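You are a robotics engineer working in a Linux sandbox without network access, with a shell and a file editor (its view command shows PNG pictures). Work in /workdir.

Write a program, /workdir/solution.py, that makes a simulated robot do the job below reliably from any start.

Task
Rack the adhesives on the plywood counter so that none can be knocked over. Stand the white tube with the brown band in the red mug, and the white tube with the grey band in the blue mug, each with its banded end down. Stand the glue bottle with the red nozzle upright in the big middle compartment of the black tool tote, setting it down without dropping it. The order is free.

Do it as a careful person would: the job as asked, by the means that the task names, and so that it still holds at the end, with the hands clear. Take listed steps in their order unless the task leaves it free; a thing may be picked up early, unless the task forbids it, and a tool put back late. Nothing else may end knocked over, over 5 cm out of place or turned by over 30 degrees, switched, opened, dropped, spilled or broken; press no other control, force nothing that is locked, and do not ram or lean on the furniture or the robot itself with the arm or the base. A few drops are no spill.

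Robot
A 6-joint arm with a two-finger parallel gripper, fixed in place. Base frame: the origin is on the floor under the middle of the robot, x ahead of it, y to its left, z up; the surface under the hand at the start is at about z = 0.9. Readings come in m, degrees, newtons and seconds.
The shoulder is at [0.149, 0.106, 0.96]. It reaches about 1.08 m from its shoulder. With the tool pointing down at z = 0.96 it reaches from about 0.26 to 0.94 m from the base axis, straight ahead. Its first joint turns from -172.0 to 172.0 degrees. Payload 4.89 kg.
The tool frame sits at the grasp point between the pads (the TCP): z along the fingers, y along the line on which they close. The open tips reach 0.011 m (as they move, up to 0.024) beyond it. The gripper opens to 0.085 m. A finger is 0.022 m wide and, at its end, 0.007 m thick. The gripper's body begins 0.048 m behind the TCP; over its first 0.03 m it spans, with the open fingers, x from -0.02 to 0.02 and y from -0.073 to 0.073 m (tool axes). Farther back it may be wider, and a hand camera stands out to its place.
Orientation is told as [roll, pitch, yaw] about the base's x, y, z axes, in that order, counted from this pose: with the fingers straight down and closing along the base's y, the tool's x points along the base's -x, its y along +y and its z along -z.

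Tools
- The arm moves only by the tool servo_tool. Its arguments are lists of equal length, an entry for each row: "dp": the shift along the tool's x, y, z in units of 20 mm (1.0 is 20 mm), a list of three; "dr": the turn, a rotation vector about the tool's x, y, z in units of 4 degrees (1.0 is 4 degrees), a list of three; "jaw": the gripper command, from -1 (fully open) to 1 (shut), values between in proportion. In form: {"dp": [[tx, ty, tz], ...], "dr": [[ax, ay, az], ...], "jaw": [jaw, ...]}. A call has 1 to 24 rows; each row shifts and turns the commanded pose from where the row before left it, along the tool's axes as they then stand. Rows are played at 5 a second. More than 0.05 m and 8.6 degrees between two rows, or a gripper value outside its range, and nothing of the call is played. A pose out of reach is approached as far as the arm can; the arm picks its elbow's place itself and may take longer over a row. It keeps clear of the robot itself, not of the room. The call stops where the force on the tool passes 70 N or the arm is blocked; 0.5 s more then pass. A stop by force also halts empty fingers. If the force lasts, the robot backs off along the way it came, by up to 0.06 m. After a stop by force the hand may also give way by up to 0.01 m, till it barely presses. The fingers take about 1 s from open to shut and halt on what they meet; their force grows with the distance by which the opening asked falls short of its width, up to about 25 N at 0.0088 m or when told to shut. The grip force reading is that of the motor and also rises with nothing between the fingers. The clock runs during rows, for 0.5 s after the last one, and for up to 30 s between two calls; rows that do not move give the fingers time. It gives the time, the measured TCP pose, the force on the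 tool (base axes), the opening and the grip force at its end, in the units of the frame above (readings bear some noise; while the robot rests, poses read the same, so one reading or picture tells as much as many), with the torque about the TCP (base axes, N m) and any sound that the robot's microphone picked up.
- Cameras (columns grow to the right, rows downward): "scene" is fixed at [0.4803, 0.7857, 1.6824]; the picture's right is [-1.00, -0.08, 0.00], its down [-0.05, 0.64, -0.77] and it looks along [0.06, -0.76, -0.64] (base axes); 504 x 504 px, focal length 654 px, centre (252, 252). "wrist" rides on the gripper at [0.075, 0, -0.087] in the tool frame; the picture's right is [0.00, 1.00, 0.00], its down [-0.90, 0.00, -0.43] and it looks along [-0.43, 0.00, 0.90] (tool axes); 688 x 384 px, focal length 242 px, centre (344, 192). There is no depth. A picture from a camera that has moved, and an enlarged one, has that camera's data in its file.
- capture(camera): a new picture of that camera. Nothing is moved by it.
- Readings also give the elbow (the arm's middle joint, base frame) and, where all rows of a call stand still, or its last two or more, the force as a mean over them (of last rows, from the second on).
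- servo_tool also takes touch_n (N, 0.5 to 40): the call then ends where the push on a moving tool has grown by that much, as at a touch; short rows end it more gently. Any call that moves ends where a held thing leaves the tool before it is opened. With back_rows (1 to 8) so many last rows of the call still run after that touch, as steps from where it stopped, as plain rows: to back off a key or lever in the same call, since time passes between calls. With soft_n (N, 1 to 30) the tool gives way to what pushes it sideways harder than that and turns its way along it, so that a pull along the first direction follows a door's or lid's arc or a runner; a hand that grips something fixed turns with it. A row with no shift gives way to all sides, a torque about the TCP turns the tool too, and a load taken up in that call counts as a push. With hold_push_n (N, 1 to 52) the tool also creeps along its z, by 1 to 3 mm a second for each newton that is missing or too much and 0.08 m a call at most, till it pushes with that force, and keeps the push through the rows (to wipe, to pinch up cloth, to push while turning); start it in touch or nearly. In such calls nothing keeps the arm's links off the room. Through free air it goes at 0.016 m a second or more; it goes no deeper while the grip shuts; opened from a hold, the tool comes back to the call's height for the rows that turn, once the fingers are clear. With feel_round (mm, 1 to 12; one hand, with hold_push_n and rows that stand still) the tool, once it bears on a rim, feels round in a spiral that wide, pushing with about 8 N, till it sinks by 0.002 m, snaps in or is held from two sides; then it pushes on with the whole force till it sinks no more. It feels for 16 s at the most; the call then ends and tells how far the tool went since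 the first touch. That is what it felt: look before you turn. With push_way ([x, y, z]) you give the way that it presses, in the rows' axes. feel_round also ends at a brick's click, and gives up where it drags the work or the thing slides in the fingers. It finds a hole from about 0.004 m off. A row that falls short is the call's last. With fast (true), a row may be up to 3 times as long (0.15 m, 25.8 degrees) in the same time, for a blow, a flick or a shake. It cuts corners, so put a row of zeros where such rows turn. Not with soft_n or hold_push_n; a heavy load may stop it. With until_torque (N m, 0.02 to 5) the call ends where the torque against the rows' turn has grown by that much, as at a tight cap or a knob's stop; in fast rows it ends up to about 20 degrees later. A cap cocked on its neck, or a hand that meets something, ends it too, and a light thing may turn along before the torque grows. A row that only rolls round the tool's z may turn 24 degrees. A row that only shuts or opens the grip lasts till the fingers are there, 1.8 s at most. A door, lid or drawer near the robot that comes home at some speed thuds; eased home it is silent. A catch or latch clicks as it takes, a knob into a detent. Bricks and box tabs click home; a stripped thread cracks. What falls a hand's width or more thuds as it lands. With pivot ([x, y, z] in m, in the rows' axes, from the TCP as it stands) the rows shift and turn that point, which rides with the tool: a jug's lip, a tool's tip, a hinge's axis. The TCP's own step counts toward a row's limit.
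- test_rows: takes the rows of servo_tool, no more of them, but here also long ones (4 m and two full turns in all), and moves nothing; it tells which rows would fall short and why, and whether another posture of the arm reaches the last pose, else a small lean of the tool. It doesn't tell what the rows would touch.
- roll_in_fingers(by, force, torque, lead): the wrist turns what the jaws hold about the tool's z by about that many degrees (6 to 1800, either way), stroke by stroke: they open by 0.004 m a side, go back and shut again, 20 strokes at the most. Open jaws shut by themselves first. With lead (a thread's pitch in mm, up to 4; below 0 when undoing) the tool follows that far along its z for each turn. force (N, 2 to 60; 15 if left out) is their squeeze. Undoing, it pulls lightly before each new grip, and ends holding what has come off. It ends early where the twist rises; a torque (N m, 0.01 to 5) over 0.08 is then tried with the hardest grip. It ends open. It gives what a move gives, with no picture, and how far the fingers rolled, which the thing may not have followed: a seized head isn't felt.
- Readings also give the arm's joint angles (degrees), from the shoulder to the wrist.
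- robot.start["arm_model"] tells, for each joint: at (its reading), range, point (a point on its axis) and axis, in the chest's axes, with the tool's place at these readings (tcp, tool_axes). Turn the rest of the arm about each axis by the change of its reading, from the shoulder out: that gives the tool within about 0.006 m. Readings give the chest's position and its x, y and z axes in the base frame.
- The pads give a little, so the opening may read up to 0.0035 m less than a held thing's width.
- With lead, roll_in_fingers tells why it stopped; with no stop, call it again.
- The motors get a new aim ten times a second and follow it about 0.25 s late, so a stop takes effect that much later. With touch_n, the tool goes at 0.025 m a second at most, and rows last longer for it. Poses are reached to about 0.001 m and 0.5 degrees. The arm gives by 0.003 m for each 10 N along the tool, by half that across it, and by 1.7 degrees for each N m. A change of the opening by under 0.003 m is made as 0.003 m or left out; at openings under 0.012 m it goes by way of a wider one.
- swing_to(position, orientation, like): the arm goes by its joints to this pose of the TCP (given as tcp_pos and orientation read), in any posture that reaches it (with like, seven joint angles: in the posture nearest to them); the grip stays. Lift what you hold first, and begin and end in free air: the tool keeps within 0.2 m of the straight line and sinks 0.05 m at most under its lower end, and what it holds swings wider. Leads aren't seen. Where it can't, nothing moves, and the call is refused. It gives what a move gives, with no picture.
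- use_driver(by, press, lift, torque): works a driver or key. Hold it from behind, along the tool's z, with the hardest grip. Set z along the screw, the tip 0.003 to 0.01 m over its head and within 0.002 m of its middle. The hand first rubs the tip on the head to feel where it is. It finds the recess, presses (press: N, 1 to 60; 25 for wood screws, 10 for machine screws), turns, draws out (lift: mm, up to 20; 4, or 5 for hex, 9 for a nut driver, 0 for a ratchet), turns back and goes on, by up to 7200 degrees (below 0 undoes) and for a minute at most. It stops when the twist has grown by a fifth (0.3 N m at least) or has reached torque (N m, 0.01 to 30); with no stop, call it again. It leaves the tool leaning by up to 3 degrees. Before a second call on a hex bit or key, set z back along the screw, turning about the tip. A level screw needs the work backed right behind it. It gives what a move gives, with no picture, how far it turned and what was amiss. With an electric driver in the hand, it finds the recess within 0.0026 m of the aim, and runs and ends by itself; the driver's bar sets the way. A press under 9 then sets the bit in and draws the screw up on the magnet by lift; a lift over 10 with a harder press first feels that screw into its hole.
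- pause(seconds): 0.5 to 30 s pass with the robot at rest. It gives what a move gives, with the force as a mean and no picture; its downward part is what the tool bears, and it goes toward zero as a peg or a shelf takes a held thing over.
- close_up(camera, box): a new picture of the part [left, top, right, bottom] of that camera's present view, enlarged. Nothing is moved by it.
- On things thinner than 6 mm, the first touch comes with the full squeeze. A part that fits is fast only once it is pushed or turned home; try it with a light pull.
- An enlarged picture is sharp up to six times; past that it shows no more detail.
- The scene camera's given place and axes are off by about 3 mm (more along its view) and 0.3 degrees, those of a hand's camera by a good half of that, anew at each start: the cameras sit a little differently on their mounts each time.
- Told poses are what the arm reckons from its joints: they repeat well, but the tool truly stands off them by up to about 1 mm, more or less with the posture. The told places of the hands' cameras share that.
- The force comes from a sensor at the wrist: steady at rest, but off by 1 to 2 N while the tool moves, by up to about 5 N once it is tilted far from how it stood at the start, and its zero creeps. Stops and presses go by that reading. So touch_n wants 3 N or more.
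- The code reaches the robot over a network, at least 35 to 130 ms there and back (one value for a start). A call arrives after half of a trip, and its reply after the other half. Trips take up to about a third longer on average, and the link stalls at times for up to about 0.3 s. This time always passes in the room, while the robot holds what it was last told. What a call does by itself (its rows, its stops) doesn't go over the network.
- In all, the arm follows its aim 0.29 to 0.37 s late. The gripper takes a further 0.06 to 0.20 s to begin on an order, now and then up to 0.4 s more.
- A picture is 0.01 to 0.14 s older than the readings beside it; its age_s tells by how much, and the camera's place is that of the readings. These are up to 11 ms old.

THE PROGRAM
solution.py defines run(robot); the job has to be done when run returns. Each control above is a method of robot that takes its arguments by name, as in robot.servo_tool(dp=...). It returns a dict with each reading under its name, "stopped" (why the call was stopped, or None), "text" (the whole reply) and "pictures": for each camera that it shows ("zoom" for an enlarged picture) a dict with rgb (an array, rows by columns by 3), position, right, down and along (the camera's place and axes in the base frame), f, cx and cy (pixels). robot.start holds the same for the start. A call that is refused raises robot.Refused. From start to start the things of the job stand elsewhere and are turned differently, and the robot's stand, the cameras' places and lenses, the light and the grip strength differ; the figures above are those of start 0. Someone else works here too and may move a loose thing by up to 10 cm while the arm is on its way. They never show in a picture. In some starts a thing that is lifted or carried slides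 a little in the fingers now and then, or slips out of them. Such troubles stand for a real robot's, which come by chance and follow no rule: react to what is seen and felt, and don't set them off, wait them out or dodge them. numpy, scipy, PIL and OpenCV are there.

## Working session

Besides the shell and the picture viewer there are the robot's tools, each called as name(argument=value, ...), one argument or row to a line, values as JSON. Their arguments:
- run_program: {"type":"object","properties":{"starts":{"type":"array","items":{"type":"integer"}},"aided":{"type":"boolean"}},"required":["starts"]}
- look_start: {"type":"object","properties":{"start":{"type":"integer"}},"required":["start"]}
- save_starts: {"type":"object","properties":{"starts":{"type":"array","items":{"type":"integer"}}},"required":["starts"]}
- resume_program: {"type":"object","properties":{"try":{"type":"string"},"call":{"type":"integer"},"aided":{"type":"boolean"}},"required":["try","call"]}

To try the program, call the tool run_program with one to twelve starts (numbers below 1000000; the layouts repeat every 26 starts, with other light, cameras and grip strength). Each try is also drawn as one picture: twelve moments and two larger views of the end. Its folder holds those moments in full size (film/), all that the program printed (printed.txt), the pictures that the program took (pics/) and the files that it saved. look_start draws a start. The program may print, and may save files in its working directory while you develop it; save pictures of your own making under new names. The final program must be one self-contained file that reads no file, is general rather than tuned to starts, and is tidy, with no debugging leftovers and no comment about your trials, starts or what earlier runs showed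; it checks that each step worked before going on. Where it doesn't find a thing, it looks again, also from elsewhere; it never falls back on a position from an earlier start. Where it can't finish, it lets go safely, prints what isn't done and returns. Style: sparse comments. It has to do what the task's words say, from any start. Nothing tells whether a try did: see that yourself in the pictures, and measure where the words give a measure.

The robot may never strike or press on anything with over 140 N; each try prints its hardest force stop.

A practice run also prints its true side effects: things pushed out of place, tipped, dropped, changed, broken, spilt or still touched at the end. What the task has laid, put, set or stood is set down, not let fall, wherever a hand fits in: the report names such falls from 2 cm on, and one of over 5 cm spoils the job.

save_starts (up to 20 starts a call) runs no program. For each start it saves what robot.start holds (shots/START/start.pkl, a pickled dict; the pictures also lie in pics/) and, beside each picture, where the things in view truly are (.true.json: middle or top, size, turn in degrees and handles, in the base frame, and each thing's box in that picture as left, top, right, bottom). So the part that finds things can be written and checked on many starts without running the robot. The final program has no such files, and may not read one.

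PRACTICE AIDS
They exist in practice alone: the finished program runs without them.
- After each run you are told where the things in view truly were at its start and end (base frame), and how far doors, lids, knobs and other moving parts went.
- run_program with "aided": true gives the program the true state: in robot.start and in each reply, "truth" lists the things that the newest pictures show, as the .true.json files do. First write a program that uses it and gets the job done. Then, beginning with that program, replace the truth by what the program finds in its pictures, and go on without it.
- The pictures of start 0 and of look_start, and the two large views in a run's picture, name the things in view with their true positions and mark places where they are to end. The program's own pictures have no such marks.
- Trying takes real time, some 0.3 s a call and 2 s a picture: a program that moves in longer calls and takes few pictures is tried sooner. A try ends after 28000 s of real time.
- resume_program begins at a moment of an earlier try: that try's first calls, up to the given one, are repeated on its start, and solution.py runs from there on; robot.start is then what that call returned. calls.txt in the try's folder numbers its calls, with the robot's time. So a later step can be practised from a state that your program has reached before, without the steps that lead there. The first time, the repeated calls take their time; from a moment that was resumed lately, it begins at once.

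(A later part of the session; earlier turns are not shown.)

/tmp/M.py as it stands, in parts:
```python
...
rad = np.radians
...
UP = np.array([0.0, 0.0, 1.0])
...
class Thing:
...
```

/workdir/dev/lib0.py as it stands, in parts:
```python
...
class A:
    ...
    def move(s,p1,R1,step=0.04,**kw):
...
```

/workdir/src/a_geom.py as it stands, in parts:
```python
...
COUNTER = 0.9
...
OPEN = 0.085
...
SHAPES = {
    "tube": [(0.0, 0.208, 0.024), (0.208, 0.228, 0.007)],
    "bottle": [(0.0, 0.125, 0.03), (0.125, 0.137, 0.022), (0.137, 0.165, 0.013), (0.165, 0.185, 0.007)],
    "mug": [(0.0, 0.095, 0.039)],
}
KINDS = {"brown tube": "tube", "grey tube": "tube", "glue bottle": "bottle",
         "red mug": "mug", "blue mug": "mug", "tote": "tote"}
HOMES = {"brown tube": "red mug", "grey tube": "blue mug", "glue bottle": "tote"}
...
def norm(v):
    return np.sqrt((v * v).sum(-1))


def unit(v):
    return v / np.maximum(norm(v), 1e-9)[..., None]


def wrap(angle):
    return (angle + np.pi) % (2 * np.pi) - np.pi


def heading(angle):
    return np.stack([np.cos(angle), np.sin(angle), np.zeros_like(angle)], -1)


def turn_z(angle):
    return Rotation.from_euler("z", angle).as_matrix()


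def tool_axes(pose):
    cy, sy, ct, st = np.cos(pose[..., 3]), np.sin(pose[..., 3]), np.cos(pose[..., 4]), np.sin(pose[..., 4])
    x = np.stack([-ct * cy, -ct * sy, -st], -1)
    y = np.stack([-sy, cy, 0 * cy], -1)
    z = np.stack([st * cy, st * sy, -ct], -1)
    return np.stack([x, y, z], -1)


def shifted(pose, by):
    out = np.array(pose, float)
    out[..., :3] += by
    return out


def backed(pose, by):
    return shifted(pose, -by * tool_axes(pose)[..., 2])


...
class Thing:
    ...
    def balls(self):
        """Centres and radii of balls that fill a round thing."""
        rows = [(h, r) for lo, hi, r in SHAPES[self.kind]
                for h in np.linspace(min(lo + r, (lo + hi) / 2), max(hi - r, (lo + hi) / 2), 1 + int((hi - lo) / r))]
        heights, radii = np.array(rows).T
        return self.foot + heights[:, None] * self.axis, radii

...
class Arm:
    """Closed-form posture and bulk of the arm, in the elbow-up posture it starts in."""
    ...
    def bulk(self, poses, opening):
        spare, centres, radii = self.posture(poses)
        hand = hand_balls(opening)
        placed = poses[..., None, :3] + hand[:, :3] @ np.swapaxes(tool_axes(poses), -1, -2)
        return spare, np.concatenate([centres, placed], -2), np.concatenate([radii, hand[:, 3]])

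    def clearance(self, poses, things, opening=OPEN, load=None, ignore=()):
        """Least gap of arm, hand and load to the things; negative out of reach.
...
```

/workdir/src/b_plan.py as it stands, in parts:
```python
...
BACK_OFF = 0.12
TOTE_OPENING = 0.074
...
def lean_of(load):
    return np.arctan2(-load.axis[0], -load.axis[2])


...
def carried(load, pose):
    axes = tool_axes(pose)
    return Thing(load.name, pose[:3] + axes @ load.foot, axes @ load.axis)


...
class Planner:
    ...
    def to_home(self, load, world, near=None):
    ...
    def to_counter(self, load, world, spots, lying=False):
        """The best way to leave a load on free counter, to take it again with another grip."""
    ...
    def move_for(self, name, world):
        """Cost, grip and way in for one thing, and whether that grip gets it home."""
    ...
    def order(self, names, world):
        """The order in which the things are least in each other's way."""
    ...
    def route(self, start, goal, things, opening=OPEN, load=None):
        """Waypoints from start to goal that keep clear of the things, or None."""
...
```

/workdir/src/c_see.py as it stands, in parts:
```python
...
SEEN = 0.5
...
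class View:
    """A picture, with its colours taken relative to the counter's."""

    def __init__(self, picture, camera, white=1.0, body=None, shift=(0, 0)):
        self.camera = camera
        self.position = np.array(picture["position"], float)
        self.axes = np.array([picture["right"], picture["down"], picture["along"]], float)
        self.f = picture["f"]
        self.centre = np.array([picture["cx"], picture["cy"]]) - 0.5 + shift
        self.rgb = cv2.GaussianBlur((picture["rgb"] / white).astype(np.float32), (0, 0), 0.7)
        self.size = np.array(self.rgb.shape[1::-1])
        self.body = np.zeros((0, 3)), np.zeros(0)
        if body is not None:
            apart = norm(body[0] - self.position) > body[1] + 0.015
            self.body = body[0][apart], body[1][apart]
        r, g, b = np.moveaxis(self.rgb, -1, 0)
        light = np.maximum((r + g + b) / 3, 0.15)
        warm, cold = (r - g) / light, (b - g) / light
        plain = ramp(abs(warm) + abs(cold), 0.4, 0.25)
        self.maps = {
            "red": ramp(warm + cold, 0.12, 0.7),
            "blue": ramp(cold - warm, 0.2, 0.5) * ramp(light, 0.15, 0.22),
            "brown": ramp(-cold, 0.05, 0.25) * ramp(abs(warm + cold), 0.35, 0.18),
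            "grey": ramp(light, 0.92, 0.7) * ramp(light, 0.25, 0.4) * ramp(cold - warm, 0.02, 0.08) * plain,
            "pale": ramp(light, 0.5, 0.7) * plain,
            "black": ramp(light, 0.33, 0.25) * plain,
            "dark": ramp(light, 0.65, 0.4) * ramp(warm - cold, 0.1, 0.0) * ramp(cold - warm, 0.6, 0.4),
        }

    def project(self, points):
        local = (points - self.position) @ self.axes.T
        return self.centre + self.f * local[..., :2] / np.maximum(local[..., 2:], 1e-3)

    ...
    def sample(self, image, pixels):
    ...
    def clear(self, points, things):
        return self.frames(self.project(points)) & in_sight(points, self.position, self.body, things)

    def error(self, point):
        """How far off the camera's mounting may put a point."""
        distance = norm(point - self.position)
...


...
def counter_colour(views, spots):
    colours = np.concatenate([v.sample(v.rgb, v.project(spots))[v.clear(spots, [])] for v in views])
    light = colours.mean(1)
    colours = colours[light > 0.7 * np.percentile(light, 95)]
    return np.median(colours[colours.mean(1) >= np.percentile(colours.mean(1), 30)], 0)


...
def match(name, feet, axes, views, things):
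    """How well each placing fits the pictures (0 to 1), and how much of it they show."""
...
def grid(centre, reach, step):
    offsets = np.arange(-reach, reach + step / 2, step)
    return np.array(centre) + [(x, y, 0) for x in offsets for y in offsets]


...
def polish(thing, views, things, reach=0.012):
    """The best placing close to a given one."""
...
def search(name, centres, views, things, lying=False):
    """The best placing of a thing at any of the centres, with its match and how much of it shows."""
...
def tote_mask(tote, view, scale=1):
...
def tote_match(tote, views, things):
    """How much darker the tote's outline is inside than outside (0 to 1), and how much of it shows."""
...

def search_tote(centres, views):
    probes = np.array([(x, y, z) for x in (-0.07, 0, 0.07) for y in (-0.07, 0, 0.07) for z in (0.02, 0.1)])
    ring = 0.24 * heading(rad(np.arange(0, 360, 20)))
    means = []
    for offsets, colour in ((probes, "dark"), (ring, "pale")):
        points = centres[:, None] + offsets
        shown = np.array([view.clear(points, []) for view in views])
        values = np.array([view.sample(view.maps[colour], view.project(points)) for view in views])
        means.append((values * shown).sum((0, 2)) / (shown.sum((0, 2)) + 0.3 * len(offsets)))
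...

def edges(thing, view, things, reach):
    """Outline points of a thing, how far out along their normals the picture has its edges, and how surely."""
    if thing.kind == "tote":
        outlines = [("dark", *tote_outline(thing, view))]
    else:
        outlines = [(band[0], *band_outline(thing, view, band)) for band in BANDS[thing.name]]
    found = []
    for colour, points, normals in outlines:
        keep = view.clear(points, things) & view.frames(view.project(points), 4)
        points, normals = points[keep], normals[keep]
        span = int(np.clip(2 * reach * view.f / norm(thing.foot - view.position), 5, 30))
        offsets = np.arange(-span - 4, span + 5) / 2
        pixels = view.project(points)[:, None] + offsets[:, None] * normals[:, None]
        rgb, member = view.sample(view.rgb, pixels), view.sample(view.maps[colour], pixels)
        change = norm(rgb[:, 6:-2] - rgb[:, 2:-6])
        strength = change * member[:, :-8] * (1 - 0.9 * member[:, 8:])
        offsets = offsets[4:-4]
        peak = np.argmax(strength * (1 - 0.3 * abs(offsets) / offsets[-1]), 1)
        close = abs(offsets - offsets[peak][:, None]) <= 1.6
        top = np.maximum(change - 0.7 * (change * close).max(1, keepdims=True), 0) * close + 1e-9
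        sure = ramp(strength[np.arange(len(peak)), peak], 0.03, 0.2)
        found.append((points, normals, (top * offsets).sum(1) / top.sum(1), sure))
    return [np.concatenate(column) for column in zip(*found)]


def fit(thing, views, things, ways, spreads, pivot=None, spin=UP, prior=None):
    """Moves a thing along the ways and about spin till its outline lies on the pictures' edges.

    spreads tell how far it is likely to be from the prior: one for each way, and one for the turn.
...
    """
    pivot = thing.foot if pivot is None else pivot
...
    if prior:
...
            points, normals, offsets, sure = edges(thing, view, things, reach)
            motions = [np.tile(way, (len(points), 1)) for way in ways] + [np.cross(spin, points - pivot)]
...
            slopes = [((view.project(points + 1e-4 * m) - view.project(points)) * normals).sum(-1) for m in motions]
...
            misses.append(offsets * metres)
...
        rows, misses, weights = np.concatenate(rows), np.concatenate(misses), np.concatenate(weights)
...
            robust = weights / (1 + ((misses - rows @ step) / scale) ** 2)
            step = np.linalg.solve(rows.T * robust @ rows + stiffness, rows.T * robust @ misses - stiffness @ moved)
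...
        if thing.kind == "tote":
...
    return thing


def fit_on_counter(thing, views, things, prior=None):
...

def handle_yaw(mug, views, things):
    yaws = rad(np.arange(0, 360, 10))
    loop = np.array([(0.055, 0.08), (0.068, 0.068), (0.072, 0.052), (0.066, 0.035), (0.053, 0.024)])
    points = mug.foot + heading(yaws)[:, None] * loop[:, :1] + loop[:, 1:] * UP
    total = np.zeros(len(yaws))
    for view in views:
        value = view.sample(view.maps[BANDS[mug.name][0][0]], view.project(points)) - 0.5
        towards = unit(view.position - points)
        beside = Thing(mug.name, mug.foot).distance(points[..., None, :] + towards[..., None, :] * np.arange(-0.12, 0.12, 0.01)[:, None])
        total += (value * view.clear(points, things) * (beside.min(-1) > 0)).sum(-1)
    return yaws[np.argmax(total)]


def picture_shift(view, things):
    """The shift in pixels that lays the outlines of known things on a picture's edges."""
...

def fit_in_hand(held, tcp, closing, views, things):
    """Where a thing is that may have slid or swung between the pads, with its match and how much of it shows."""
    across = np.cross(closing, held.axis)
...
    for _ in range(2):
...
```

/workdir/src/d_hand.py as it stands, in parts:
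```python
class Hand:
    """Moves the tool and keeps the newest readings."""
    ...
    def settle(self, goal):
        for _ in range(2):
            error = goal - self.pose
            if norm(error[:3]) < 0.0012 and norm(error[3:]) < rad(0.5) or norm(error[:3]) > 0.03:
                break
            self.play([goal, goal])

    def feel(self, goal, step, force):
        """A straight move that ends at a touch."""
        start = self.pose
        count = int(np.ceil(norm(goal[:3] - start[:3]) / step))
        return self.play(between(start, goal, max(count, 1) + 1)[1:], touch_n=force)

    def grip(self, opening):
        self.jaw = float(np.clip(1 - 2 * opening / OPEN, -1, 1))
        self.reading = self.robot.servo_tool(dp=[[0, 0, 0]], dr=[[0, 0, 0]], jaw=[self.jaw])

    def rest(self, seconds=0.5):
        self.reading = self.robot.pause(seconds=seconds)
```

```bash
cd /workdir && python - <<'EOF'
s=open('src/c_see.py').read()
a=s.index('def fit(thing'); b=s.index('def handle_yaw')
s=s[:a]+'''def fit(thing, views, things, ways, spreads, pivot=None, spin=UP, prior=None):
    """Moves a thing along the ways and about spin till its outline lies on the pictures' edges.

    spreads tell how far it is likely to be from the prior: one for each way, and one for the turn.
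    Each picture may also be shifted a little, as its camera's place isn't known exactly.
    """
    pivot = thing.foot if pivot is None else pivot
    ways, free = np.array(ways, float), len(spreads)
    stiffness = np.diag(np.append(spreads, np.repeat([view.error(thing.foot) for view in views], 2)) ** -2.0)
    moved = np.zeros(len(stiffness))
    if prior:
        moved[:free - 1] = ways @ (thing.foot - prior.foot)
    for reach in (0.012, 0.008, 0.005, 0.005):
        rows, misses, weights = [], [], []
        for k, view in enumerate(views):
            points, normals, offsets, sure = edges(thing, view, things, reach)
            motions = [np.tile(way, (len(points), 1)) for way in ways] + [np.cross(spin, points - pivot)]
            metres = (points - view.position) @ view.axes[2] / view.f
            slopes = [((view.project(points + 1e-4 * m) - view.project(points)) * normals).sum(-1) for m in motions]
            row = np.zeros((len(points), len(moved)))
            row[:, :free] = np.transpose(slopes) * 1e4 * metres[:, None]
            row[:, free + 2 * k:free + 2 * k + 2] = normals
            rows.append(row)
            misses.append(offsets * metres)
            weights.append(sure / ((0.005 if thing.kind == "tote" else 0.0006) + metres) ** 2)
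        rows, misses, weights = np.concatenate(rows), np.concatenate(misses), np.concatenate(weights)
        step = np.zeros(len(moved))
        for scale in (0.006, 0.003, 0.002, 0.0012, 0.0012):
            robust = weights / (1 + ((misses - rows @ step) / scale) ** 2)
            step = np.linalg.solve(rows.T * robust @ rows + stiffness, rows.T * robust @ misses - stiffness @ moved)
        moved[:free] += step[:free]
        shift, angle = step[:free - 1] @ ways, step[free - 1]
        turn = Rotation.from_rotvec(angle * spin).as_matrix()
        thing = replace(thing, foot=pivot + turn @ (thing.foot - pivot) + shift, axis=turn @ thing.axis)
        if thing.kind == "tote":
            thing.yaw += angle
        pivot = pivot + shift
    return thing


def fit_on_counter(thing, views, things, prior=None):
    spread = 0.004 if prior else 0.05
    turn = 1e-6 if thing.upright and thing.kind != "tote" else 0.2
    if prior and thing.kind == "tote":
        spread, turn = 0.002, 0.005
    return fit(thing, views, things, np.eye(3)[:2], [spread, spread, turn], prior=prior)


'''+s[b:]
s=s.replace('''        return 0.001 + 0.005 * distance if self.camera == "wrist" else 0.003 + 0.005 * distance''','''        return 0.001 + 0.003 * distance if self.camera == "wrist" else 0.002 + 0.003 * distance''')
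a=s.index('def fit_in_hand')
s=s[:a]+'''def fit_in_hand(held, tcp, closing, views, things):
    """Where a thing is that may have slid or swung between the pads, with its match and how much of it shows."""
    across = np.cross(closing, held.axis)
    swings, slides = np.array(list(itertools.product(rad(np.arange(-30, 31, 2)), np.arange(-0.04, 0.02, 0.005)))).T
    turns = Rotation.from_rotvec(swings[:, None] * closing)
    feet, axes = tcp + turns.apply(held.foot - tcp + slides[:, None] * held.axis), turns.apply(held.axis)
    scores, weights = match(held.name, feet, axes, views, [])
    k = np.argmax(scores * (1 - 0.25 / (1 + weights)) - 0.5 * abs(swings) - 4 * abs(slides))
    found = Thing(held.name, feet[k], axes[k])
    for _ in range(2):
        found = fit(found, views, things, [across, found.axis], [0.001, 0.03, 0.1], pivot=tcp, spin=closing)
    return found, scores[k], weights[k]
'''
open('src/c_see.py','w').write(s)
EOF
cd dev && export OMP_NUM_THREADS=1 OPENBLAS_NUM_THREADS=1; (python hand_test.py 0 >/tmp/a & sleep 2; python hand_test.py 1 >/tmp/b; wait); cat /tmp/a /tmp/b; python bias_test.py
```

```text
('bottle', 'both', 1) 20 mean [ 1.6 -1.2 -0.4  8.7  0. ] sd [1.7 1.5 0.8 0.7 0. ] max [5.1 3.9 1.5 9.1 0.1] min s 5.9
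('bottle', 'both', 2) 20 mean [ 1.3 -1.4 -0.   8.9  0.1] sd [1.4 1.5 0.4 0.8 0. ] max [4.4 4.2 0.8 9.6 0.1] min s 7.0
('bottle', 'none', 1) 20 mean [ 1.6 -1.2 -0.3  8.8  0. ] sd [1.7 1.5 0.7 0.7 0. ] max [5.1 3.9 1.6 9.1 0.1] min s 6.0
('bottle', 'none', 2) 20 mean [ 1.3 -1.4  0.   8.9  0.1] sd [1.3 1.5 0.4 0.8 0. ] max [4.3 4.2 0.8 9.6 0.1] min s 6.9
('bottle', 'slide', 1) 20 mean [ 1.6 -1.2 -0.3  8.8  0. ] sd [1.7 1.5 0.7 0.7 0. ] max [5.1 3.9 1.7 9.1 0.1] min s 6.0
('bottle', 'slide', 2) 20 mean [ 1.3 -1.4  0.   8.8  0.1] sd [1.3 1.5 0.4 0.8 0. ] max [4.3 4.2 0.8 9.6 0.1] min s 6.8
('tube', 'both', 1) 40 mean [-0.2  4.  -0.   8.2  0. ] sd [1.9 2.2 0.6 0.6 0. ] max [4.7 9.  1.4 9.1 0. ] min s 6.1
('tube', 'both', 2) 40 mean [-0.2  3.2  0.   8.6  0. ] sd [1.7 1.3 0.6 0.8 0. ] max [4.2 5.7 1.3 9.5 0.1] min s 5.4
('tube', 'none', 1) 40 mean [-0.2  4.  -0.   8.4  0. ] sd [1.9 2.3 0.6 0.5 0. ] max [4.5 9.1 1.5 9.1 0. ] min s 6.5
('tube', 'none', 2) 40 mean [-0.2  3.2  0.   8.7  0.1] sd [1.7 1.3 0.6 0.7 0. ] max [4.1 5.8 1.4 9.5 0.1] min s 5.4
('tube', 'slide', 1) 40 mean [-0.2  4.  -0.   8.2  0. ] sd [1.9 2.2 0.6 0.5 0. ] max [4.5 9.  1.5 9.1 0. ] min s 6.7
('tube', 'slide', 2) 40 mean [-0.2  3.2  0.   8.6  0.1] sd [1.7 1.3 0.6 0.8 0. ] max [4.2 5.8 1.3 9.5 0.1] min s 4.6
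('bottle', 'both', 1) 20 mean [ 1.9 -2.1 -0.4  8.7  0.1] sd [1.9 1.3 0.9 0.7 0. ] max [5.1 4.6 2.1 9.1 0.1] min s 6.9
('bottle', 'both', 2) 20 mean [ 1.7 -2.3 -0.1  8.8  0.1] sd [1.5 1.4 0.6 0.8 0. ] max [4.1 4.8 1.6 9.6 0.1] min s 7.1
('bottle', 'none', 1) 20 mean [ 1.9 -2.1 -0.4  8.8  0. ] sd [1.9 1.3 0.9 0.6 0. ] max [5.1 4.6 1.9 9.1 0.1] min s 7.0
('bottle', 'none', 2) 20 mean [ 1.7 -2.3 -0.1  8.8  0.1] sd [1.5 1.4 0.6 0.9 0. ] max [4.1 4.8 1.6 9.6 0.1] min s 6.7
('bottle', 'slide', 1) 20 mean [ 1.9 -2.1 -0.4  8.7  0.1] sd [1.9 1.3 0.9 0.7 0. ] max [5.1 4.6 1.8 9.1 0.1] min s 5.9
('bottle', 'slide', 2) 20 mean [ 1.7 -2.3 -0.1  8.8  0.1] sd [1.5 1.4 0.5 0.8 0. ] max [4.1 4.8 1.6 9.6 0.1] min s 6.7
('tube', 'both', 1) 40 mean [-0.2  3.4  0.   8.   0. ] sd [1.9 2.9 0.6 0.5 0. ] max [ 4.6 13.1  1.7  9.   0. ] min s 6.9
('tube', 'both', 2) 40 mean [-0.2  2.7  0.1  8.6  0.1] sd [1.8 1.7 0.6 0.5 0. ] max [4.4 6.9 1.7 9.3 0.1] min s 6.4
('tube', 'none', 1) 40 mean [-0.3  3.6  0.   8.2  0. ] sd [1.9 2.8 0.6 0.6 0. ] max [ 4.7 12.7  1.7  9.   0. ] min s 7.0
('tube', 'none', 2) 40 mean [-0.2  2.7  0.1  8.6  0.1] sd [1.8 1.7 0.6 0.6 0. ] max [4.4 6.9 1.7 9.5 0.1] min s 6.3
('tube', 'slide', 1) 40 mean [-0.2  3.4  0.   7.9  0. ] sd [1.9 2.8 0.6 0.7 0. ] max [ 4.6 13.1  1.7  9.   0. ] min s 5.5
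('tube', 'slide', 2) 40 mean [-0.2  2.7  0.1  8.6  0.1] sd [1.8 1.7 0.6 0.6 0. ] max [4.4 7.1 1.7 9.5 0.1] min s 5.7
('above', 'blue mug') 18 mean [ 0.  -0.5  0. ] sd [2.  1.9 0. ] max [3.6 4.1 0. ]
('above', 'red mug') 20 mean [0.9 0.1 0. ] sd [1.8 2.2 0. ] max [4.6 4.6 0. ]
('above', 'tote') 20 mean [ 4.4 -0.3 -0.9] sd [3.  1.6 0.4] max [11.1  3.4  2. ]
('after', 'blue mug') 20 mean [1.1 0.1 0. ] sd [2.3 1.7 0. ] max [4.6 4.8 0. ]
('after', 'red mug') 20 mean [1.2 0.5 0. ] sd [1.7 2.  0. ] max [5.  4.1 0. ]
('after', 'tote') 20 mean [ 3.3  1.4 -0.8] sd [1.5 1.6 0.4] max [6.  5.6 1.5]
('at', 'brown tube') 20 mean [0.4 0.  0. ] sd [1.2 1.5 0. ] max [2.2 3.  0. ]
('at', 'glue bottle') 20 mean [ 0.2 -0.1  0. ] sd [1.8 1.4 0. ] max [3.7 2.9 0. ]
('at', 'grey tube') 20 mean [0.7 0.1 0. ] sd [1.3 1.5 0. ] max [3.2 3.1 0. ]
('pre', 'brown tube') 20 mean [ 0.2 -0.   0. ] sd [1.3 1.7 0. ] max [2.2 3.7 0. ]
('pre', 'glue bottle') 20 mean [ 0.2 -0.1  0. ] sd [2.  1.5 0. ] max [4.1 3.1 0. ]
('pre', 'grey tube') 20 mean [ 0.7 -0.1  0. ] sd [1.3 1.7 0. ] max [3.8 3.6 0. ]
('survey', 'blue mug') 20 mean [-0.7 -0.5  0. ] sd [2.6 2.5 0. ] max [5.3 6.  0. ]
('survey', 'brown tube') 16 mean [ 1.2 -0.9  0. ] sd [1.5 2.5 0. ] max [3.6 5.5 0. ]
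('survey', 'glue bottle') 20 mean [-0.1 -0.6  0. ] sd [2.3 2.5 0. ] max [4.1 5.8 0. ]
('survey', 'grey tube') 19 mean [ 1.2 -0.6  0. ] sd [2.  2.2 0. ] max [5.2 5.  0. ]
('survey', 'red mug') 10 mean [0.1 0.1 0. ] sd [2.3 2.3 0. ] max [4.9 4.  0. ]
('survey', 'tote') 20 mean [ 1.3 -0.8  0.2] sd [2.4 2.1 0.3] max [5.3 4.2 0.8]
```

```bash
cd /workdir && python - <<'EOF'
s=open('src/c_see.py').read()
a=s.index('def search_tote'); b=s.index('def edges')
s=s[:a]+'''def darkest_spot(centres, views):
    """The centre that looks most like the tote's: dark, with pale counter around."""
    probes = np.array([(x, y, z) for x in (-0.07, 0, 0.07) for y in (-0.07, 0, 0.07) for z in (0.02, 0.1)])
    ring = 0.24 * heading(rad(np.arange(0, 360, 20)))
    means = []
    for offsets, colour in ((probes, "dark"), (ring, "pale")):
        points = centres[:, None] + offsets
        shown = np.array([view.clear(points, []) for view in views])
        values = np.array([view.sample(view.maps[colour], view.project(points)) for view in views])
        means.append((values * shown).sum((0, 2)) / (shown.sum((0, 2)) + 0.3 * len(offsets)))
    return centres[np.argmax(means[0] * np.minimum(means[1], 0.4))]


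def search_tote(seed, yaws, views, things):
    """The placing of the tote that covers most of the dark near the seed, its match and how much of it shows."""
    darkness = []
    for view in views:
        size = tuple(view.size // 3)
        dark = cv2.resize(view.maps["dark"][:size[1] * 3, :size[0] * 3], size, interpolation=cv2.INTER_AREA) - 0.5
        for centres, radii in [view.body] + [thing.balls() for thing in things]:
            for centre, radius in zip(centres, radii):
                depth = (centre - view.position) @ view.axes[2]
                if depth > 0.02 and norm(centre - view.position) < 2.5 * depth:
                    u, v = view.project(centre) / 3
                    cv2.circle(dark, (int(u), int(v)), int(radius * view.f / depth / 3) + 2, 0, -1)
        darkness.append(dark * norm(view.position - seed) ** 2 / view.f ** 2)

    def cover(state):
        tote = Thing("tote", np.array([state[0], state[1], COUNTER]), yaw=state[2])
        return sum(float((tote_mask(tote, view, 3) * dark).sum()) for view, dark in zip(views, darkness))

    def climb(state, steps):
        for step in steps:
            moves = np.vstack([np.zeros(3), np.diag([step, step, 5 * step]), -np.diag([step, step, 5 * step])])
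            for _ in range(6):
                k = np.argmax([cover(state + move) for move in moves])
                if k == 0:
                    break
                state = state + moves[k]
        return state

    starts = [climb(np.array([seed[0], seed[1], yaw]), [0.03]) for yaw in yaws]
    x, y, yaw = max((climb(s, [0.015, 0.006]) for s in sorted(starts, key=cover)[-3:]), key=cover)
    tote = fit_on_counter(Thing("tote", np.array([x, y, COUNTER]), yaw=wrap(yaw)), views, things)
    return (tote, *tote_match(tote, views, things))


def rate(thing, views, things):
    """How well a thing's place fits the pictures, and how much of it they show."""
    if thing.kind == "tote":
        return tote_match(thing, views, things)
    scores, weights = match(thing.name, thing.foot[None], thing.axis[None], views, things)
    return scores[0], weights[0]


'''+s[b:]
s=s.replace('''        beside = Thing(mug.name, mug.foot).distance(points[..., None, :] + towards[..., None, :] * np.arange(-0.12, 0.12, 0.01)[:, None])
''','''        lines = points[..., None, :] + towards[..., None, :] * np.arange(-0.12, 0.12, 0.01)[:, None]
        beside = Thing(mug.name, mug.foot).distance(lines)
''')
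s=s.replace('''        self.body = np.zeros((0, 3)), np.zeros(0)
        if body is not None:
            apart = norm(body[0] - self.position) > body[1] + 0.015
            self.body = body[0][apart], body[1][apart]
''','''        self.place(picture["position"], [picture["right"], picture["down"], picture["along"]], body)
''').replace('''        self.position = np.array(picture["position"], float)
        self.axes = np.array([picture["right"], picture["down"], picture["along"]], float)
''','').replace('''    def __init__(self, picture, camera, white=1.0, body=None, shift=(0, 0)):''','''    def __init__(self, picture, camera, body, white=1.0, shift=(0, 0)):''').replace('''    def project(self, points):''','''    def place(self, position, axes, body):
        """Sets where the camera is, and the robot's balls that may stand in its view."""
        self.position, self.axes = np.array(position, float), np.array(axes, float)
        apart = norm(body[0] - self.position) > body[1] + 0.015
        self.body = body[0][apart], body[1][apart]

    def project(self, points):''')
open('src/c_see.py','w').write(s)
EOF
cat > src/e_watch.py <<'EOF'


REACH = 0.12


def apart(a, b):
    """How far a thing has moved between two estimates, its turn included."""
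    turn = abs(wrap(a.yaw - b.yaw)) if a.kind == "tote" else norm(a.axis - b.axis)
    return norm(a.foot - b.foot) + 0.1 * turn


class Watch:
    """Takes the pictures and keeps track of where the things are."""

    def __init__(self, robot, hand, arm):
        self.robot, self.hand, self.arm = robot, hand, arm
        self.world = {}
        self.racked = set()
        self.held = None
        self.white = {}
        self.shift = {"wrist": np.zeros(2), "scene": np.zeros(2)}
        picture = robot.start["pictures"]["wrist"]
        self.blank = View({**picture, "rgb": np.ones(picture["rgb"].shape)}, "wrist", self.body(hand.pose))
        self.mount = (self.blank.position - hand.pose[:3]) @ hand.axes, self.blank.axes @ hand.axes

    def body(self, pose):
        return self.arm.bulk(pose, self.hand.width)[1:]

    def others(self, name):
        return [thing for thing in self.world.values() if thing.name != name]

    def area(self, step):
        spots = grid(np.append(self.arm.base[:2], COUNTER), 1.2, step)
        reach = norm(spots[:, :2] - self.arm.base[:2])
        return spots[(reach > 0.2) & (reach < 1.2) & (spots[:, 0] > 0)]

    def shoot(self, cameras=("wrist", "scene")):
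        body = self.body(self.hand.pose)
        return [(self.robot.capture(camera=camera)["pictures"][camera], camera, body) for camera in cameras]

    def views(self, shots):
        return [View(*shot, self.white.get(shot[1], 1.0), self.shift[shot[1]]) for shot in shots]

    def look(self, cameras=("wrist", "scene")):
        return self.views(self.shoot(cameras))

    def shows(self, thing, pose, load=None):
        """How much of a thing the hand's camera would see from a pose."""
        axes = tool_axes(pose)
        self.blank.place(pose[:3] + axes @ self.mount[0], self.mount[1] @ axes.T, self.body(pose))
        things = [t for t in self.others(thing.name) if t.name != self.held]
        return rate(thing, [self.blank], things + ([carried(load, pose)] if load else []))[1]

    def survey(self, shots):
        """Finds whatever has no known place in pictures from several stations."""
        if not self.white:
            spots = grid([0.65, -0.05, COUNTER], 0.33, 0.015)
            views = self.views(shots)
            self.white = {c: counter_colour([v for v in views if v.camera == c], spots) for c in self.shift}
        views = self.views(shots)
        missing = [name for name in reversed(KINDS) if name not in self.world]
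        for name in missing:
            self.find(name, views)
        close = [view for view in views if view.camera == "wrist"]
        for name in set(missing) & set(self.world):
            self.put(fit_on_counter(self.world[name], close, self.others(name)), close)
        if not self.shift["scene"].any() and len(self.world) > 3:
            for _ in range(2):
                scene = self.views([shot for shot in shots if shot[1] == "scene"][-1:])[0]
                self.shift["scene"] += picture_shift(scene, list(self.world.values()))

    def find(self, name, views):
        others = self.others(name)
        if name == "tote":
            seed = darkest_spot(self.area(0.03), views)
            thing, score, _ = search_tote(seed, rad(np.arange(0, 360, 45)), views, others)
        else:
            thing, score, _ = search(name, self.area(0.01), views, others)
            if name in HOMES and score < 0.8:
                lying, other, _ = search(name, self.area(0.015), views, others, lying=True)
                if other > score:
                    thing, score = lying, other
        if score > SEEN:
            self.put(thing if name == "tote" else fit_on_counter(thing, views, others), views)

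    def put(self, thing, views, handle=True):
        """Notes a thing's place; what is racked in it goes along."""
        old = self.world.get(thing.name)
        if thing.kind == "mug" and handle:
            thing.yaw = handle_yaw(thing, views, self.others(thing.name))
        self.world[thing.name] = thing
        for name in self.racked:
            if old and HOMES[name] == thing.name:
                turn = turn_z(thing.yaw - old.yaw) if thing.kind == "tote" else np.eye(3)
                self.world[name] = Thing(name, thing.foot + turn @ (self.world[name].foot - old.foot))

    def follow(self, name, views, refine):
        """Updates one thing. True if the pictures show it, False if it is gone, None if they can't tell."""
        old, others = self.world[name], self.others(name)
        if name == "tote":
            score, weight = rate(old, views, others)
            found, better, shown = None, 0, 0
            if weight > 0.3 and (score < 0.65 or refine):
                found, better, shown = search_tote(old.foot, [old.yaw], views, others)
        else:
            _, score, weight = polish(old, views, others, 0.006)
            found, better, shown = search(name, grid(old.foot, REACH, 0.01), views, others, not old.upright)
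        empty = weight > 0.6 and score < 0.35
        least = SEEN if empty or name == "tote" else 0.72
        if shown > 0.6 and better > max(score + 0.12, least) and apart(found, old) > 0.008:
            self.put(found if name == "tote" else fit_on_counter(found, views, others), views)
            return True
        if weight > 0.3 and score > 0.4:
            if refine:
                self.put(fit_on_counter(old, views, others, prior=old), views, handle=False)
            return True
        return False if empty else None

    def track(self, views, target=None):
        """Follows all loose things, and tells what follow tells of the target."""
        names = [name for name in self.world if name not in self.racked and name != self.held]
        return {name: self.follow(name, views, name == target) for name in names}.get(target)
EOF
cat > src/f_job.py <<'EOF'


# Bearing, distance from the arm's base, height and tilt.
STATIONS = [
    [(30, 0.42, 1.42, 0), (8, 0.45, 1.42, 22), (-10, 0.36, 1.42, -8), (-30, 0.45, 1.42, 22), (-55, 0.42, 1.42, 0)],
    [(-70, 0.5, 1.45, 10), (-40, 0.65, 1.42, 5), (-10, 0.68, 1.42, 5), (15, 0.6, 1.45, 0), (5, 0.36, 1.36, -10)],
]
TOUCH = 4


class Trouble(Exception):
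    """A step didn't work; the job goes on from a fresh look."""


class Job:
    def __init__(self, robot):
        self.hand = Hand(robot)
        self.arm = Arm(robot.start)
        self.planner = Planner(self.arm)
        self.watch = Watch(robot, self.hand, self.arm)
        self.world, self.racked = self.watch.world, self.watch.racked
        self.load = None
        self.bias = None
        self.places = []
        self.surveys = 0

    def station(self, bearing, distance, height, tilt):
        return np.r_[self.arm.base[:2] + distance * heading(rad(bearing))[:2], height, rad(bearing), rad(tilt)]

    def obstacles(self):
        return self.watch.others(self.watch.held)

    def moved(self, why):
        """Checks the outcome of a move."""
        if self.load:
            self.world[self.load.name] = carried(self.load, self.hand.pose)
            if self.hand.width < 0.01:
                raise Trouble(f"the {self.load.name} slipped out")
        if why:
            raise Trouble(why)

    def glide(self, goal, step=0.03):
        self.moved(self.hand.glide(goal, step))

    def travel(self, goal):
        way = self.planner.route(self.hand.pose, goal, self.obstacles(), self.hand.width, self.load)
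        if way is None:
            raise Trouble("no clear way")
        for pose in way:
            self.glide(pose)
        self.hand.settle(goal)
        self.moved(None)

    def survey(self):
        shots = []
        for k, station in enumerate(STATIONS[self.surveys % 2]):
            self.travel(self.station(*station))
            shots += self.watch.shoot(("wrist", "scene") if k in (1, 4) else ("wrist",))
        self.surveys += 1
        self.watch.survey(shots)
        self.places += [thing.foot for name, thing in self.world.items() if thing.upright and name not in self.racked]

    def lookout(self, thing):
        """A pose near a thing from which the hand's camera sees it well."""
        bearing = self.planner.bearing(thing.foot)
        tilt = lean_of(self.load) if self.load else 0
        poses = np.array([np.r_[thing.foot - back * heading(yaw) + side * heading(yaw + np.pi / 2) + up * UP, yaw, tilt]
                          for yaw in bearing + rad([0, -35, 35, -70, 70]) for back in (0, 0.1, 0.2, 0.32)
                          for side in (-0.12, 0, 0.12) for up in (0.34, 0.46)])
        poses = poses[self.arm.clearance(poses, self.obstacles(), self.hand.width, self.load) > 0.04]
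        if not len(poses):
            raise Trouble(f"no view of the {thing.name}")
        effort = norm((poses - self.hand.pose) * [1, 1, 1, 0.15, 0]) + norm(poses[:, :3] - thing.foot)
        return poses[np.argmax([min(self.watch.shows(thing, pose, self.load), 1) for pose in poses] - 0.4 * effort)]

    def check(self, target, cameras=("wrist", "scene")):
        """Looks at the target and the load; tells whether the target shows, and how far anything has moved."""
        before = dict(self.world)
        views = self.watch.look(cameras)
        if self.load:
            self.sense_load(views)
        seen = self.watch.track(views, target)
        return seen, max(apart(self.world[name], thing) for name, thing in before.items())

    def find_again(self, name):
        self.travel(self.lookout(self.world[name]))
        if not self.check(name)[0]:
            del self.world[name]
            raise Trouble(f"the {name} isn't where it was")

    def seen_load(self, views):
        """The load as the pictures have it, in the tool frame, or None."""
        pose, axes = self.hand.pose, tool_axes(self.hand.pose)
        thing, score, weight = fit_in_hand(carried(self.load, pose), pose[:3], axes[:, 1], views, self.obstacles())
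        if score > SEEN and weight > 0.5:
            return Thing(thing.name, (thing.foot - pose[:3]) @ axes, thing.axis @ axes)
        return None

    def sense_load(self, views):
        seen = self.seen_load(views)
        if seen:
            load = Thing(seen.name, seen.foot - self.bias[0], unit(seen.axis - self.bias[1]))
            if apart(load, self.load) > 0.005:
                self.load = load
                self.moved(None)

    def take(self, name):
        """Picks a thing up, and tells whether this grip gets it home."""
        for _ in range(5):
            cost, load, leg, direct = self.planner.move_for(name, self.world)
            if cost >= 50:
                raise Trouble(f"no way to take the {name}")
            self.travel(backed(leg.pose, BACK_OFF))
            if self.close_in(name, load, leg):
                break
        else:
            raise Trouble(f"the {name} doesn't stay put")

        self.hand.grip(0)
        if abs(self.hand.width + 0.001 - 2 * SHAPES[load.kind][0][2]) > 0.005:
            raise Trouble(f"the grip missed the {name}")
        pose, axes = self.hand.pose, tool_axes(self.hand.pose)
        foot = (self.world[name].foot - pose[:3]) @ axes * [1, 0, 1]
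        self.load, self.watch.held = Thing(name, foot, load.axis), name
        seen = self.seen_load(self.watch.look()) or self.load
        self.bias = seen.foot - foot, seen.axis - load.axis
        self.glide(shifted(pose, 0.025 * UP - 0.008 * heading(self.planner.bearing(pose))), 0.01)
        return direct

    def close_in(self, name, load, leg):
        """Brings the open fingers round a thing by stages. If it has moved, backs off and says no."""
        for distance in (BACK_OFF, 0.055, 0):
            if distance < BACK_OFF:
                self.glide(backed(leg.pose, distance), 0.02)
                self.hand.settle(backed(leg.pose, distance))
            seen, change = self.check(name, ("wrist", "scene") if distance == BACK_OFF else ("wrist",))
            if seen is False or change > 0.012 or (seen is None and distance == BACK_OFF):
                if distance < BACK_OFF:
                    self.glide(backed(leg.pose, BACK_OFF), 0.02)
                if not seen:
                    self.find_again(name)
                return False
            leg = self.planner.take(self.world[name], load, self.world, near=leg.pose[3])
        self.hand.settle(leg.pose)
        return True

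    def lower(self, leg, tolerance):
        """Lowers the load till it touches; tells whether that was at the right height."""
        touch = self.hand.feel(shifted(leg.pose, 0.015 * UP), 0.005, TOUCH)
        self.moved(None)
        touch = touch or self.hand.feel(shifted(leg.pose, -0.015 * UP), 0.002, TOUCH)
        self.moved(None)
        return bool(touch) and self.hand.pose[2] - leg.pose[2] < tolerance

    def release(self, opening=OPEN):
        self.hand.grip(opening)
        self.load = self.watch.held = None
        self.glide(backed(self.hand.pose, BACK_OFF), 0.02)
        self.hand.grip(OPEN)

    def rack(self):
        """Sets the load down in its mug or in the tote."""
        name, home = self.load.name, HOMES[self.load.name]
        near, misses = None, 0
        for _ in range(7):
            leg = self.planner.to_home(self.load, self.world, near)
            if leg.cost >= 50 or misses == 3:
                break
            if self.watch.shows(self.world[home], leg.clear, self.load) < 0.3 or misses:
                self.find_again(home)
                leg = self.planner.to_home(self.load, self.world, near)
            self.travel(leg.clear)
            near = leg.clear[3]
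            seen, change = self.check(home)
            if seen is False:
                self.find_again(home)
            if seen is False or change > 0.012:
                continue
            leg = self.planner.to_home(self.load, self.world, near)
            self.travel(leg.clear)
            if self.lower(leg, 0.008 + 0.004 * misses) and self.encloses(home):
                self.racked.add(name)
                self.release(TOTE_OPENING if home == "tote" else OPEN)
                return
            misses += 1
            self.glide(leg.clear, 0.02)
        raise Trouble(f"the {name} doesn't go into the {home}")

    def encloses(self, home):
        before = self.world[home]
        return self.watch.track(self.watch.look(), home) is not False and apart(self.world[home], before) < 0.015

    def set_aside(self):
        """Leaves the load on free counter, between places where things have stood."""
        pairs = itertools.combinations_with_replacement(self.places[:len(KINDS)], 2)
        spots = np.array([a + t * (b - a) for a, b in pairs for t in (0.33, 0.67)])
        for attempt in range(4):
            leg = self.planner.to_counter(self.load, self.world, spots, lying=abs(lean_of(self.load)) > rad(80))
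            self.travel(leg.clear)
            if self.check(None)[1] < 0.005 or attempt == 3:
                if self.lower(leg, 0.012) or attempt == 3:
                    break
                self.glide(leg.clear, 0.02)
        self.release()

    def recover(self):
        """Ends with an empty, open hand in free air."""
        if self.load and self.hand.width >= 0.01:
            self.set_aside()
        elif self.load:
            del self.world[self.load.name]
            self.release()
            self.hand.rest(2)
        elif self.hand.width < OPEN - 0.005:
            self.release()

    def work(self):
        self.glide(np.r_[self.hand.pose[:2], 1.38, self.hand.pose[3:]])
        for _ in range(14):
            try:
                if len(self.world) < len(KINDS):
                    self.survey()
                if len(self.world) < len(KINDS) and self.surveys % 2:
                    self.survey()
                todo = [name for name, home in HOMES.items() if {name, home} <= self.world.keys() - self.racked]
                if not todo:
                    break
                if self.take(self.planner.order(todo, self.world)[0][0]):
                    self.rack()
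                else:
                    self.set_aside()
            except Trouble as trouble:
                print(f"Trouble: {trouble}")
                self.recover()
        self.travel(self.station(*STATIONS[0][1]))


def run(robot):
    job = Job(robot)
    job.work()
    for name, home in HOMES.items():
        print(f"The {name} is {'' if name in job.racked else 'NOT '}in the {home}.")
EOF
cat > dev/hook.py <<'EOF'


# ---- development only ----
import pickle, builtins, traceback, time as _t
np.set_printoptions(precision=4, suppress=True, linewidth=170)
LOG = open('log.txt', 'w'); REC = []; JOB = []
def log(*a):
    LOG.write('%6.1f ' % (JOB[0].hand.reading['clock'] if JOB else 0) + ' '.join(map(str, a)) + '\n'); LOG.flush()
def print(*a):
    log(*a); t = ' '.join(map(str, a))
    if not t.startswith('The ') or 'NOT' in t: builtins.print('%.0f' % JOB[0].hand.reading['clock'], t[:150])
def wrap_(cls, name, after):
    f = getattr(cls, name)
    def g(self, *a, **k):
        pre = dict(JOB[0].world) if JOB else None; ld = JOB[0].load if JOB else None
        r = f(self, *a, **k); after(self, a, r, pre, ld); return r
    setattr(cls, name, g)
def show(t): return '%s %s%s%s' % (t.name, t.foot, '' if t.upright else ' lying %.0f' % np.degrees(np.arctan2(t.axis[1], t.axis[0])), '' if t.yaw is None else ' yaw %.1f' % np.degrees(t.yaw))
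def pose_(p): return '%s %s' % (p[:3], np.degrees(p[3:]).round(1))
wrap_(Job, '__init__', lambda s, a, r, w, l: JOB.append(s))
def _shot(s, a, r, w, l):
    j = JOB[0]
    REC.append(dict(t=j.hand.reading['clock'], pics={c: p for p, c, _ in r}, pose=j.hand.pose, width=j.hand.width, white=dict(s.white), shift=s.shift['scene'].copy(),
                    world={n: (t.foot, t.axis, t.yaw) for n, t in j.world.items()}, racked=set(j.racked), load=j.load and (j.load.name, j.load.foot, j.load.axis)))
    log('  shot', len(REC) - 1, [c for _, c, _ in r], pose_(j.hand.pose))
wrap_(Watch, 'shoot', _shot)
wrap_(Watch, 'survey', lambda s, a, r, w, l: [log('  survey', show(t)) for t in s.world.values()])
def _follow(s, a, r, w, l):
    d = apart(s.world[a[0]], w[a[0]])
    if d > 0.008: print('MOVED %.3f' % d, show(s.world[a[0]]))
    elif a[2] or r is False: log('    follow', r, '%.4f' % d, show(s.world[a[0]]))
wrap_(Watch, 'follow', _follow)
def _sense(s, a, r, w, l):
    if s.load is not l: print('SLID', s.load.name, (s.load.foot - l.foot) * 1000, 'lean %.1f' % np.degrees(lean_of(s.load)))
wrap_(Job, 'sense_load', _sense)
wrap_(Job, 'seen_load', lambda s, a, r, w, l: log('    seen_load', r and ((r.foot - l.foot) * 1000, round(float(np.degrees(lean_of(r) - lean_of(l))), 1))))
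def _play(s, a, r, w, l):
    d = s.reading
    if r: log('    stop', pose_(s.pose), d['grip_width'], d['wrist_force'], r[:120])
    snd = [x for x in d['text'].split('\n') if 'sound' in x or 'heard' in x or 'thud' in x]
    if snd: print('SOUND', snd)
wrap_(Hand, 'play', _play)
wrap_(Hand, 'grip', lambda s, a, r, w, l: log('  grip', a, s.width, s.reading['grasp_force']))
wrap_(Job, 'lower', lambda s, a, r, w, l: (log if r else print)('  lower', r, 'dz %.4f gap %.4f' % (s.hand.pose[2] - a[0].pose[2], a[0].gap), pose_(s.hand.pose)))
wrap_(Job, 'take', lambda s, a, r, w, l: log('took', a[0], r, 'lean %.0f' % np.degrees(lean_of(s.load))))
wrap_(Job, 'lookout', lambda s, a, r, w, l: print('lookout', a[0].name))
wrap_(Job, 'set_aside', lambda s, a, r, w, l: print('set aside', l.name))
_run = run
def run(robot):
    try: _run(robot)
    except Exception: print(traceback.format_exc()[-150:]); log(traceback.format_exc())
    pickle.dump(REC, open('rec.pkl', 'wb'))
EOF
cat > build.sh <<'EOF'
#!/bin/sh
cd /workdir
cat src/a_geom.py src/b_plan.py src/c_see.py src/d_hand.py src/e_watch.py src/f_job.py "$@" > solution.py
python -m py_compile solution.py && wc -l solution.py
EOF
chmod +x build.sh; ./build.sh dev/hook.py
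```

```text
1350 solution.py
```

run_program(
  starts=[20,21],
)

```text
start 20: the program ran to its end; ended at 167 s after 94 calls; force stops 0; side effects: none; picture: runs/009_start20/film.png
truly, at the start (base frame, m): panel bond cartridge middle [0.472, -0.104, 1.014], turned 160.0 degrees; mug middle [0.577, 0.08, 0.947], turned -124.0 degrees; silicone cartridge middle [0.42, -0.019, 1.014], turned -43.0 degrees; mug middle [0.696, -0.007, 0.947], turned 91.0 degrees; glue bottle middle [1.117, 0.006, 0.992], turned 84.0 degrees
truly, at the end (base frame, m): panel bond cartridge middle [0.587, 0.096, 1.021], turned -176.0 degrees; mug middle [0.577, 0.08, 0.947], turned -124.0 degrees; silicone cartridge middle [0.7, -0.024, 1.021], turned -42.0 degrees; mug middle [0.696, -0.007, 0.947], turned 91.0 degrees; glue bottle middle [0.608, 0.379, 1.0], turned 63.0 degrees
truly, parts that move: first clamp pad slides from 0 (shut) to 12 (open) mm: 0 at the start, 0 to 0 on the way, 0 at the end; first clamp jaw slides from 0 (shut) to 70 (open) mm: 0 at the start, 0 to 0 on the way, 0 at the end
93 SLID grey tube [ 2.9904 -0.     -1.7219] lean 1.0

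start 21: the program ran to its end; ended at 167 s after 93 calls; force stops 0; side effects: none; picture: runs/009_start21/film.png
truly, at the start (base frame, m): panel bond cartridge middle [0.658, -0.343, 1.014], turned 122.0 degrees; mug middle [0.638, 0.007, 0.947], turned -109.0 degrees; silicone cartridge middle [0.833, -0.016, 1.014], turned 143.0 degrees; mug middle [0.974, 0.076, 0.947], turned -113.0 degrees; glue bottle middle [0.971, -0.288, 0.992], turned 119.0 degrees; tool tote top [0.755, 0.329, 0.908], turned 0.0 degrees
truly, at the end (base frame, m): panel bond cartridge middle [0.644, 0.025, 1.021], turned 154.0 degrees; mug middle [0.638, 0.007, 0.947], turned -109.0 degrees; silicone cartridge middle [0.979, 0.09, 1.021], turned 150.0 degrees; mug middle [0.974, 0.076, 0.947], turned -113.0 degrees; glue bottle middle [0.707, 0.329, 1.0], turned 136.0 degrees; tool tote top [0.755, 0.329, 0.908], turned 0.0 degrees
truly, parts that move: first clamp jaw slides from 0 (shut) to 70 (open) mm: 0 at the start, 0 to 0 on the way, 0 at the end; first clamp pad slides from 0 (shut) to 12 (open) mm: 0 at the start, 0 to 0 on the way, 0 at the end
48 lookout blue mug
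```

```bash
cd /workdir && cut -c1-170 runs/009_start20/log.txt
```

```text
   6.4   shot 0 ['wrist'] [0.4241 0.2098 1.4211] [29.9  0.1]
   9.1   shot 1 ['wrist', 'scene'] [0.5058 0.0625 1.419 ] [ 8.4 21.8]
  13.1   shot 2 ['wrist'] [ 0.4148 -0.0627  1.4193] [-10.2  -8. ]
  15.8   shot 3 ['wrist'] [ 0.4502 -0.2249  1.4205] [-29.8  21.6]
  18.8   shot 4 ['wrist', 'scene'] [ 0.301  -0.3433  1.4203] [-55.1   0.3]
  18.8   survey tote [0.6741 0.3787 0.9   ] yaw -0.1
  18.8   survey blue mug [ 0.695  -0.0252  0.9   ] yaw 90.0
  18.8   survey red mug [0.5863 0.0951 0.9   ] yaw 240.0
  18.8   survey glue bottle [1.1192 0.0072 0.9   ]
  18.8   survey grey tube [ 0.4186 -0.0187  0.9   ]
  18.8   survey brown tube [ 0.4712 -0.1042  0.9   ]
  36.9   shot 5 ['wrist', 'scene'] [ 0.4708 -0.1046  1.205 ] [-14.3   0.1]
  36.9     follow True 0.0008 brown tube [ 0.4706 -0.1048  0.9   ]
  40.0   shot 6 ['wrist'] [ 0.4708 -0.1044  1.14  ] [-14.3   0.1]
  40.0     follow True 0.0003 brown tube [ 0.4704 -0.105   0.9   ]
  42.2   shot 7 ['wrist'] [ 0.4704 -0.1048  1.085 ] [-14.3   0.1]
  42.2     follow True 0.0001 brown tube [ 0.4704 -0.1051  0.9   ]
  44.8   grip (0,) 0.0476 34.9
  44.8   shot 8 ['wrist', 'scene'] [ 0.4705 -0.1047  1.0853] [-14.3   0.1]
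  44.8     seen_load (array([-0.551 , -0.    , -3.1385]), -0.3)
  47.1 took brown tube True lean 0
  54.7   shot 9 ['wrist', 'scene'] [0.5869 0.095  1.2019] [10.2  0.2]
  54.7     seen_load (array([ 0.6918, -0.    , -2.6572]), 0.1)
  54.7     follow True 0.0001 red mug [0.5863 0.0952 0.9   ] yaw 240.0
  64.6     stop [0.5864 0.0943 1.0923] [10.2 -0. ] 0.0476 [0.1, 0.5, -1.8] stopped in row 10: the force on the tool changed by as much as was asked; the commanded pose no
  64.6   lower True dz 0.0000 gap 0.0726 [0.5864 0.0943 1.0923] [10.2 -0. ]
  64.6   shot 10 ['wrist', 'scene'] [0.5864 0.0943 1.0923] [10.2 -0. ]
  64.6     follow True 0.0000 red mug [0.5863 0.0952 0.9   ] yaw 240.0
  66.9   grip (0.085,) 0.0852 0.0
  70.5   grip (0.085,) 0.0852 0.1
  75.0   shot 11 ['wrist', 'scene'] [ 0.4183 -0.0186  1.2045] [-2.9  0.1]
  75.0     follow True 0.0009 grey tube [ 0.4185 -0.0196  0.9   ]
  78.1   shot 12 ['wrist'] [ 0.4186 -0.0196  1.1399] [-3.4 -0. ]
  78.1     follow True 0.0003 grey tube [ 0.4185 -0.02    0.9   ]
  80.3   shot 13 ['wrist'] [ 0.4188 -0.0197  1.0857] [-3.4 -0. ]
  80.3     follow True 0.0002 grey tube [ 0.4185 -0.0201  0.9   ]
  82.9   grip (0,) 0.0476 33.9
  82.9   shot 14 ['wrist', 'scene'] [ 0.4188 -0.02    1.0859] [-3.1 -0.1]
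  82.9     seen_load (array([-0.3306,  0.    , -3.0796]), -0.3)
  85.2 took grey tube True lean 0
  93.0   shot 15 ['wrist', 'scene'] [ 0.6949 -0.0253  1.2032] [-2.   0.2]
  93.0     seen_load (array([ 2.6598, -0.    , -4.8014]), 0.8)
  93.0 SLID grey tube [ 2.9904 -0.     -1.7219] lean 1.0
  93.0     follow True 0.0011 blue mug [ 0.6944 -0.0242  0.9   ] yaw 90.0
 102.5     stop [ 0.695  -0.0242  1.0931] [-2.   1.1] 0.0476 [0.2, -0.7, -2.9] stopped in row 9: the force on the tool changed by as much as was asked; the commanded pose
 102.5   lower True dz 0.0019 gap 0.0781 [ 0.695  -0.0242  1.0931] [-2.   1.1]
 102.5   shot 16 ['wrist', 'scene'] [ 0.695  -0.0242  1.0931] [-2.   1.1]
 102.5     follow True 0.0021 blue mug [ 0.6935 -0.0261  0.9   ] yaw 90.0
 105.0   grip (0.085,) 0.0852 0.1
 108.7   grip (0.085,) 0.0852 0.1
 115.7   shot 17 ['wrist', 'scene'] [ 1.0289 -0.0266  1.0777] [20.3 51.9]
 115.7     follow True 0.0043 glue bottle [1.1159 0.0045 0.9   ]
 118.6   shot 18 ['wrist'] [ 1.0733 -0.0105  1.0374] [20.2 51.8]
 118.6     follow True 0.0008 glue bottle [1.1158 0.0037 0.9   ]
 120.8   shot 19 ['wrist'] [1.1137 0.0029 1.0039] [20.3 52.3]
 120.8     follow True 0.0014 glue bottle [1.1145 0.0031 0.9   ]
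 124.4   grip (0,) 0.0572 32.7
 124.4   shot 20 ['wrist', 'scene'] [1.1117 0.0022 1.0047] [19.8 51.9]
 124.4     seen_load (array([-0.3807,  0.    ,  3.0404]), -0.2)
 126.7 took glue bottle True lean 52
 141.3   shot 21 ['wrist', 'scene'] [0.6005 0.3781 1.1576] [-0.1 51.5]
 141.3     seen_load (array([-0.5448, -0.    ,  2.7415]), -0.0)
 141.3     follow True 0.0009 tote [0.6748 0.3782 0.9   ] yaw -0.1
 154.0     stop [0.6014 0.3786 1.0126] [-0. 52.] 0.0572 [1.9, -1.5, -2.9] stopped in row 11: the force on the tool changed by as much as was asked; the commanded pose now
 154.0   lower True dz -0.0001 gap 0.0066 [0.6014 0.3786 1.0126] [-0. 52.]
 154.0   shot 22 ['wrist', 'scene'] [0.6014 0.3786 1.0126] [-0. 52.]
 154.0     follow True 0.0003 tote [0.675  0.3783 0.9   ] yaw -0.1
 156.4   grip (0.074,) 0.0744 0.0
 160.5   grip (0.085,) 0.0852 0.0
 166.5 The brown tube is in the red mug.
 166.5 The grey tube is in the blue mug.
 166.5 The glue bottle is in the tote.
```

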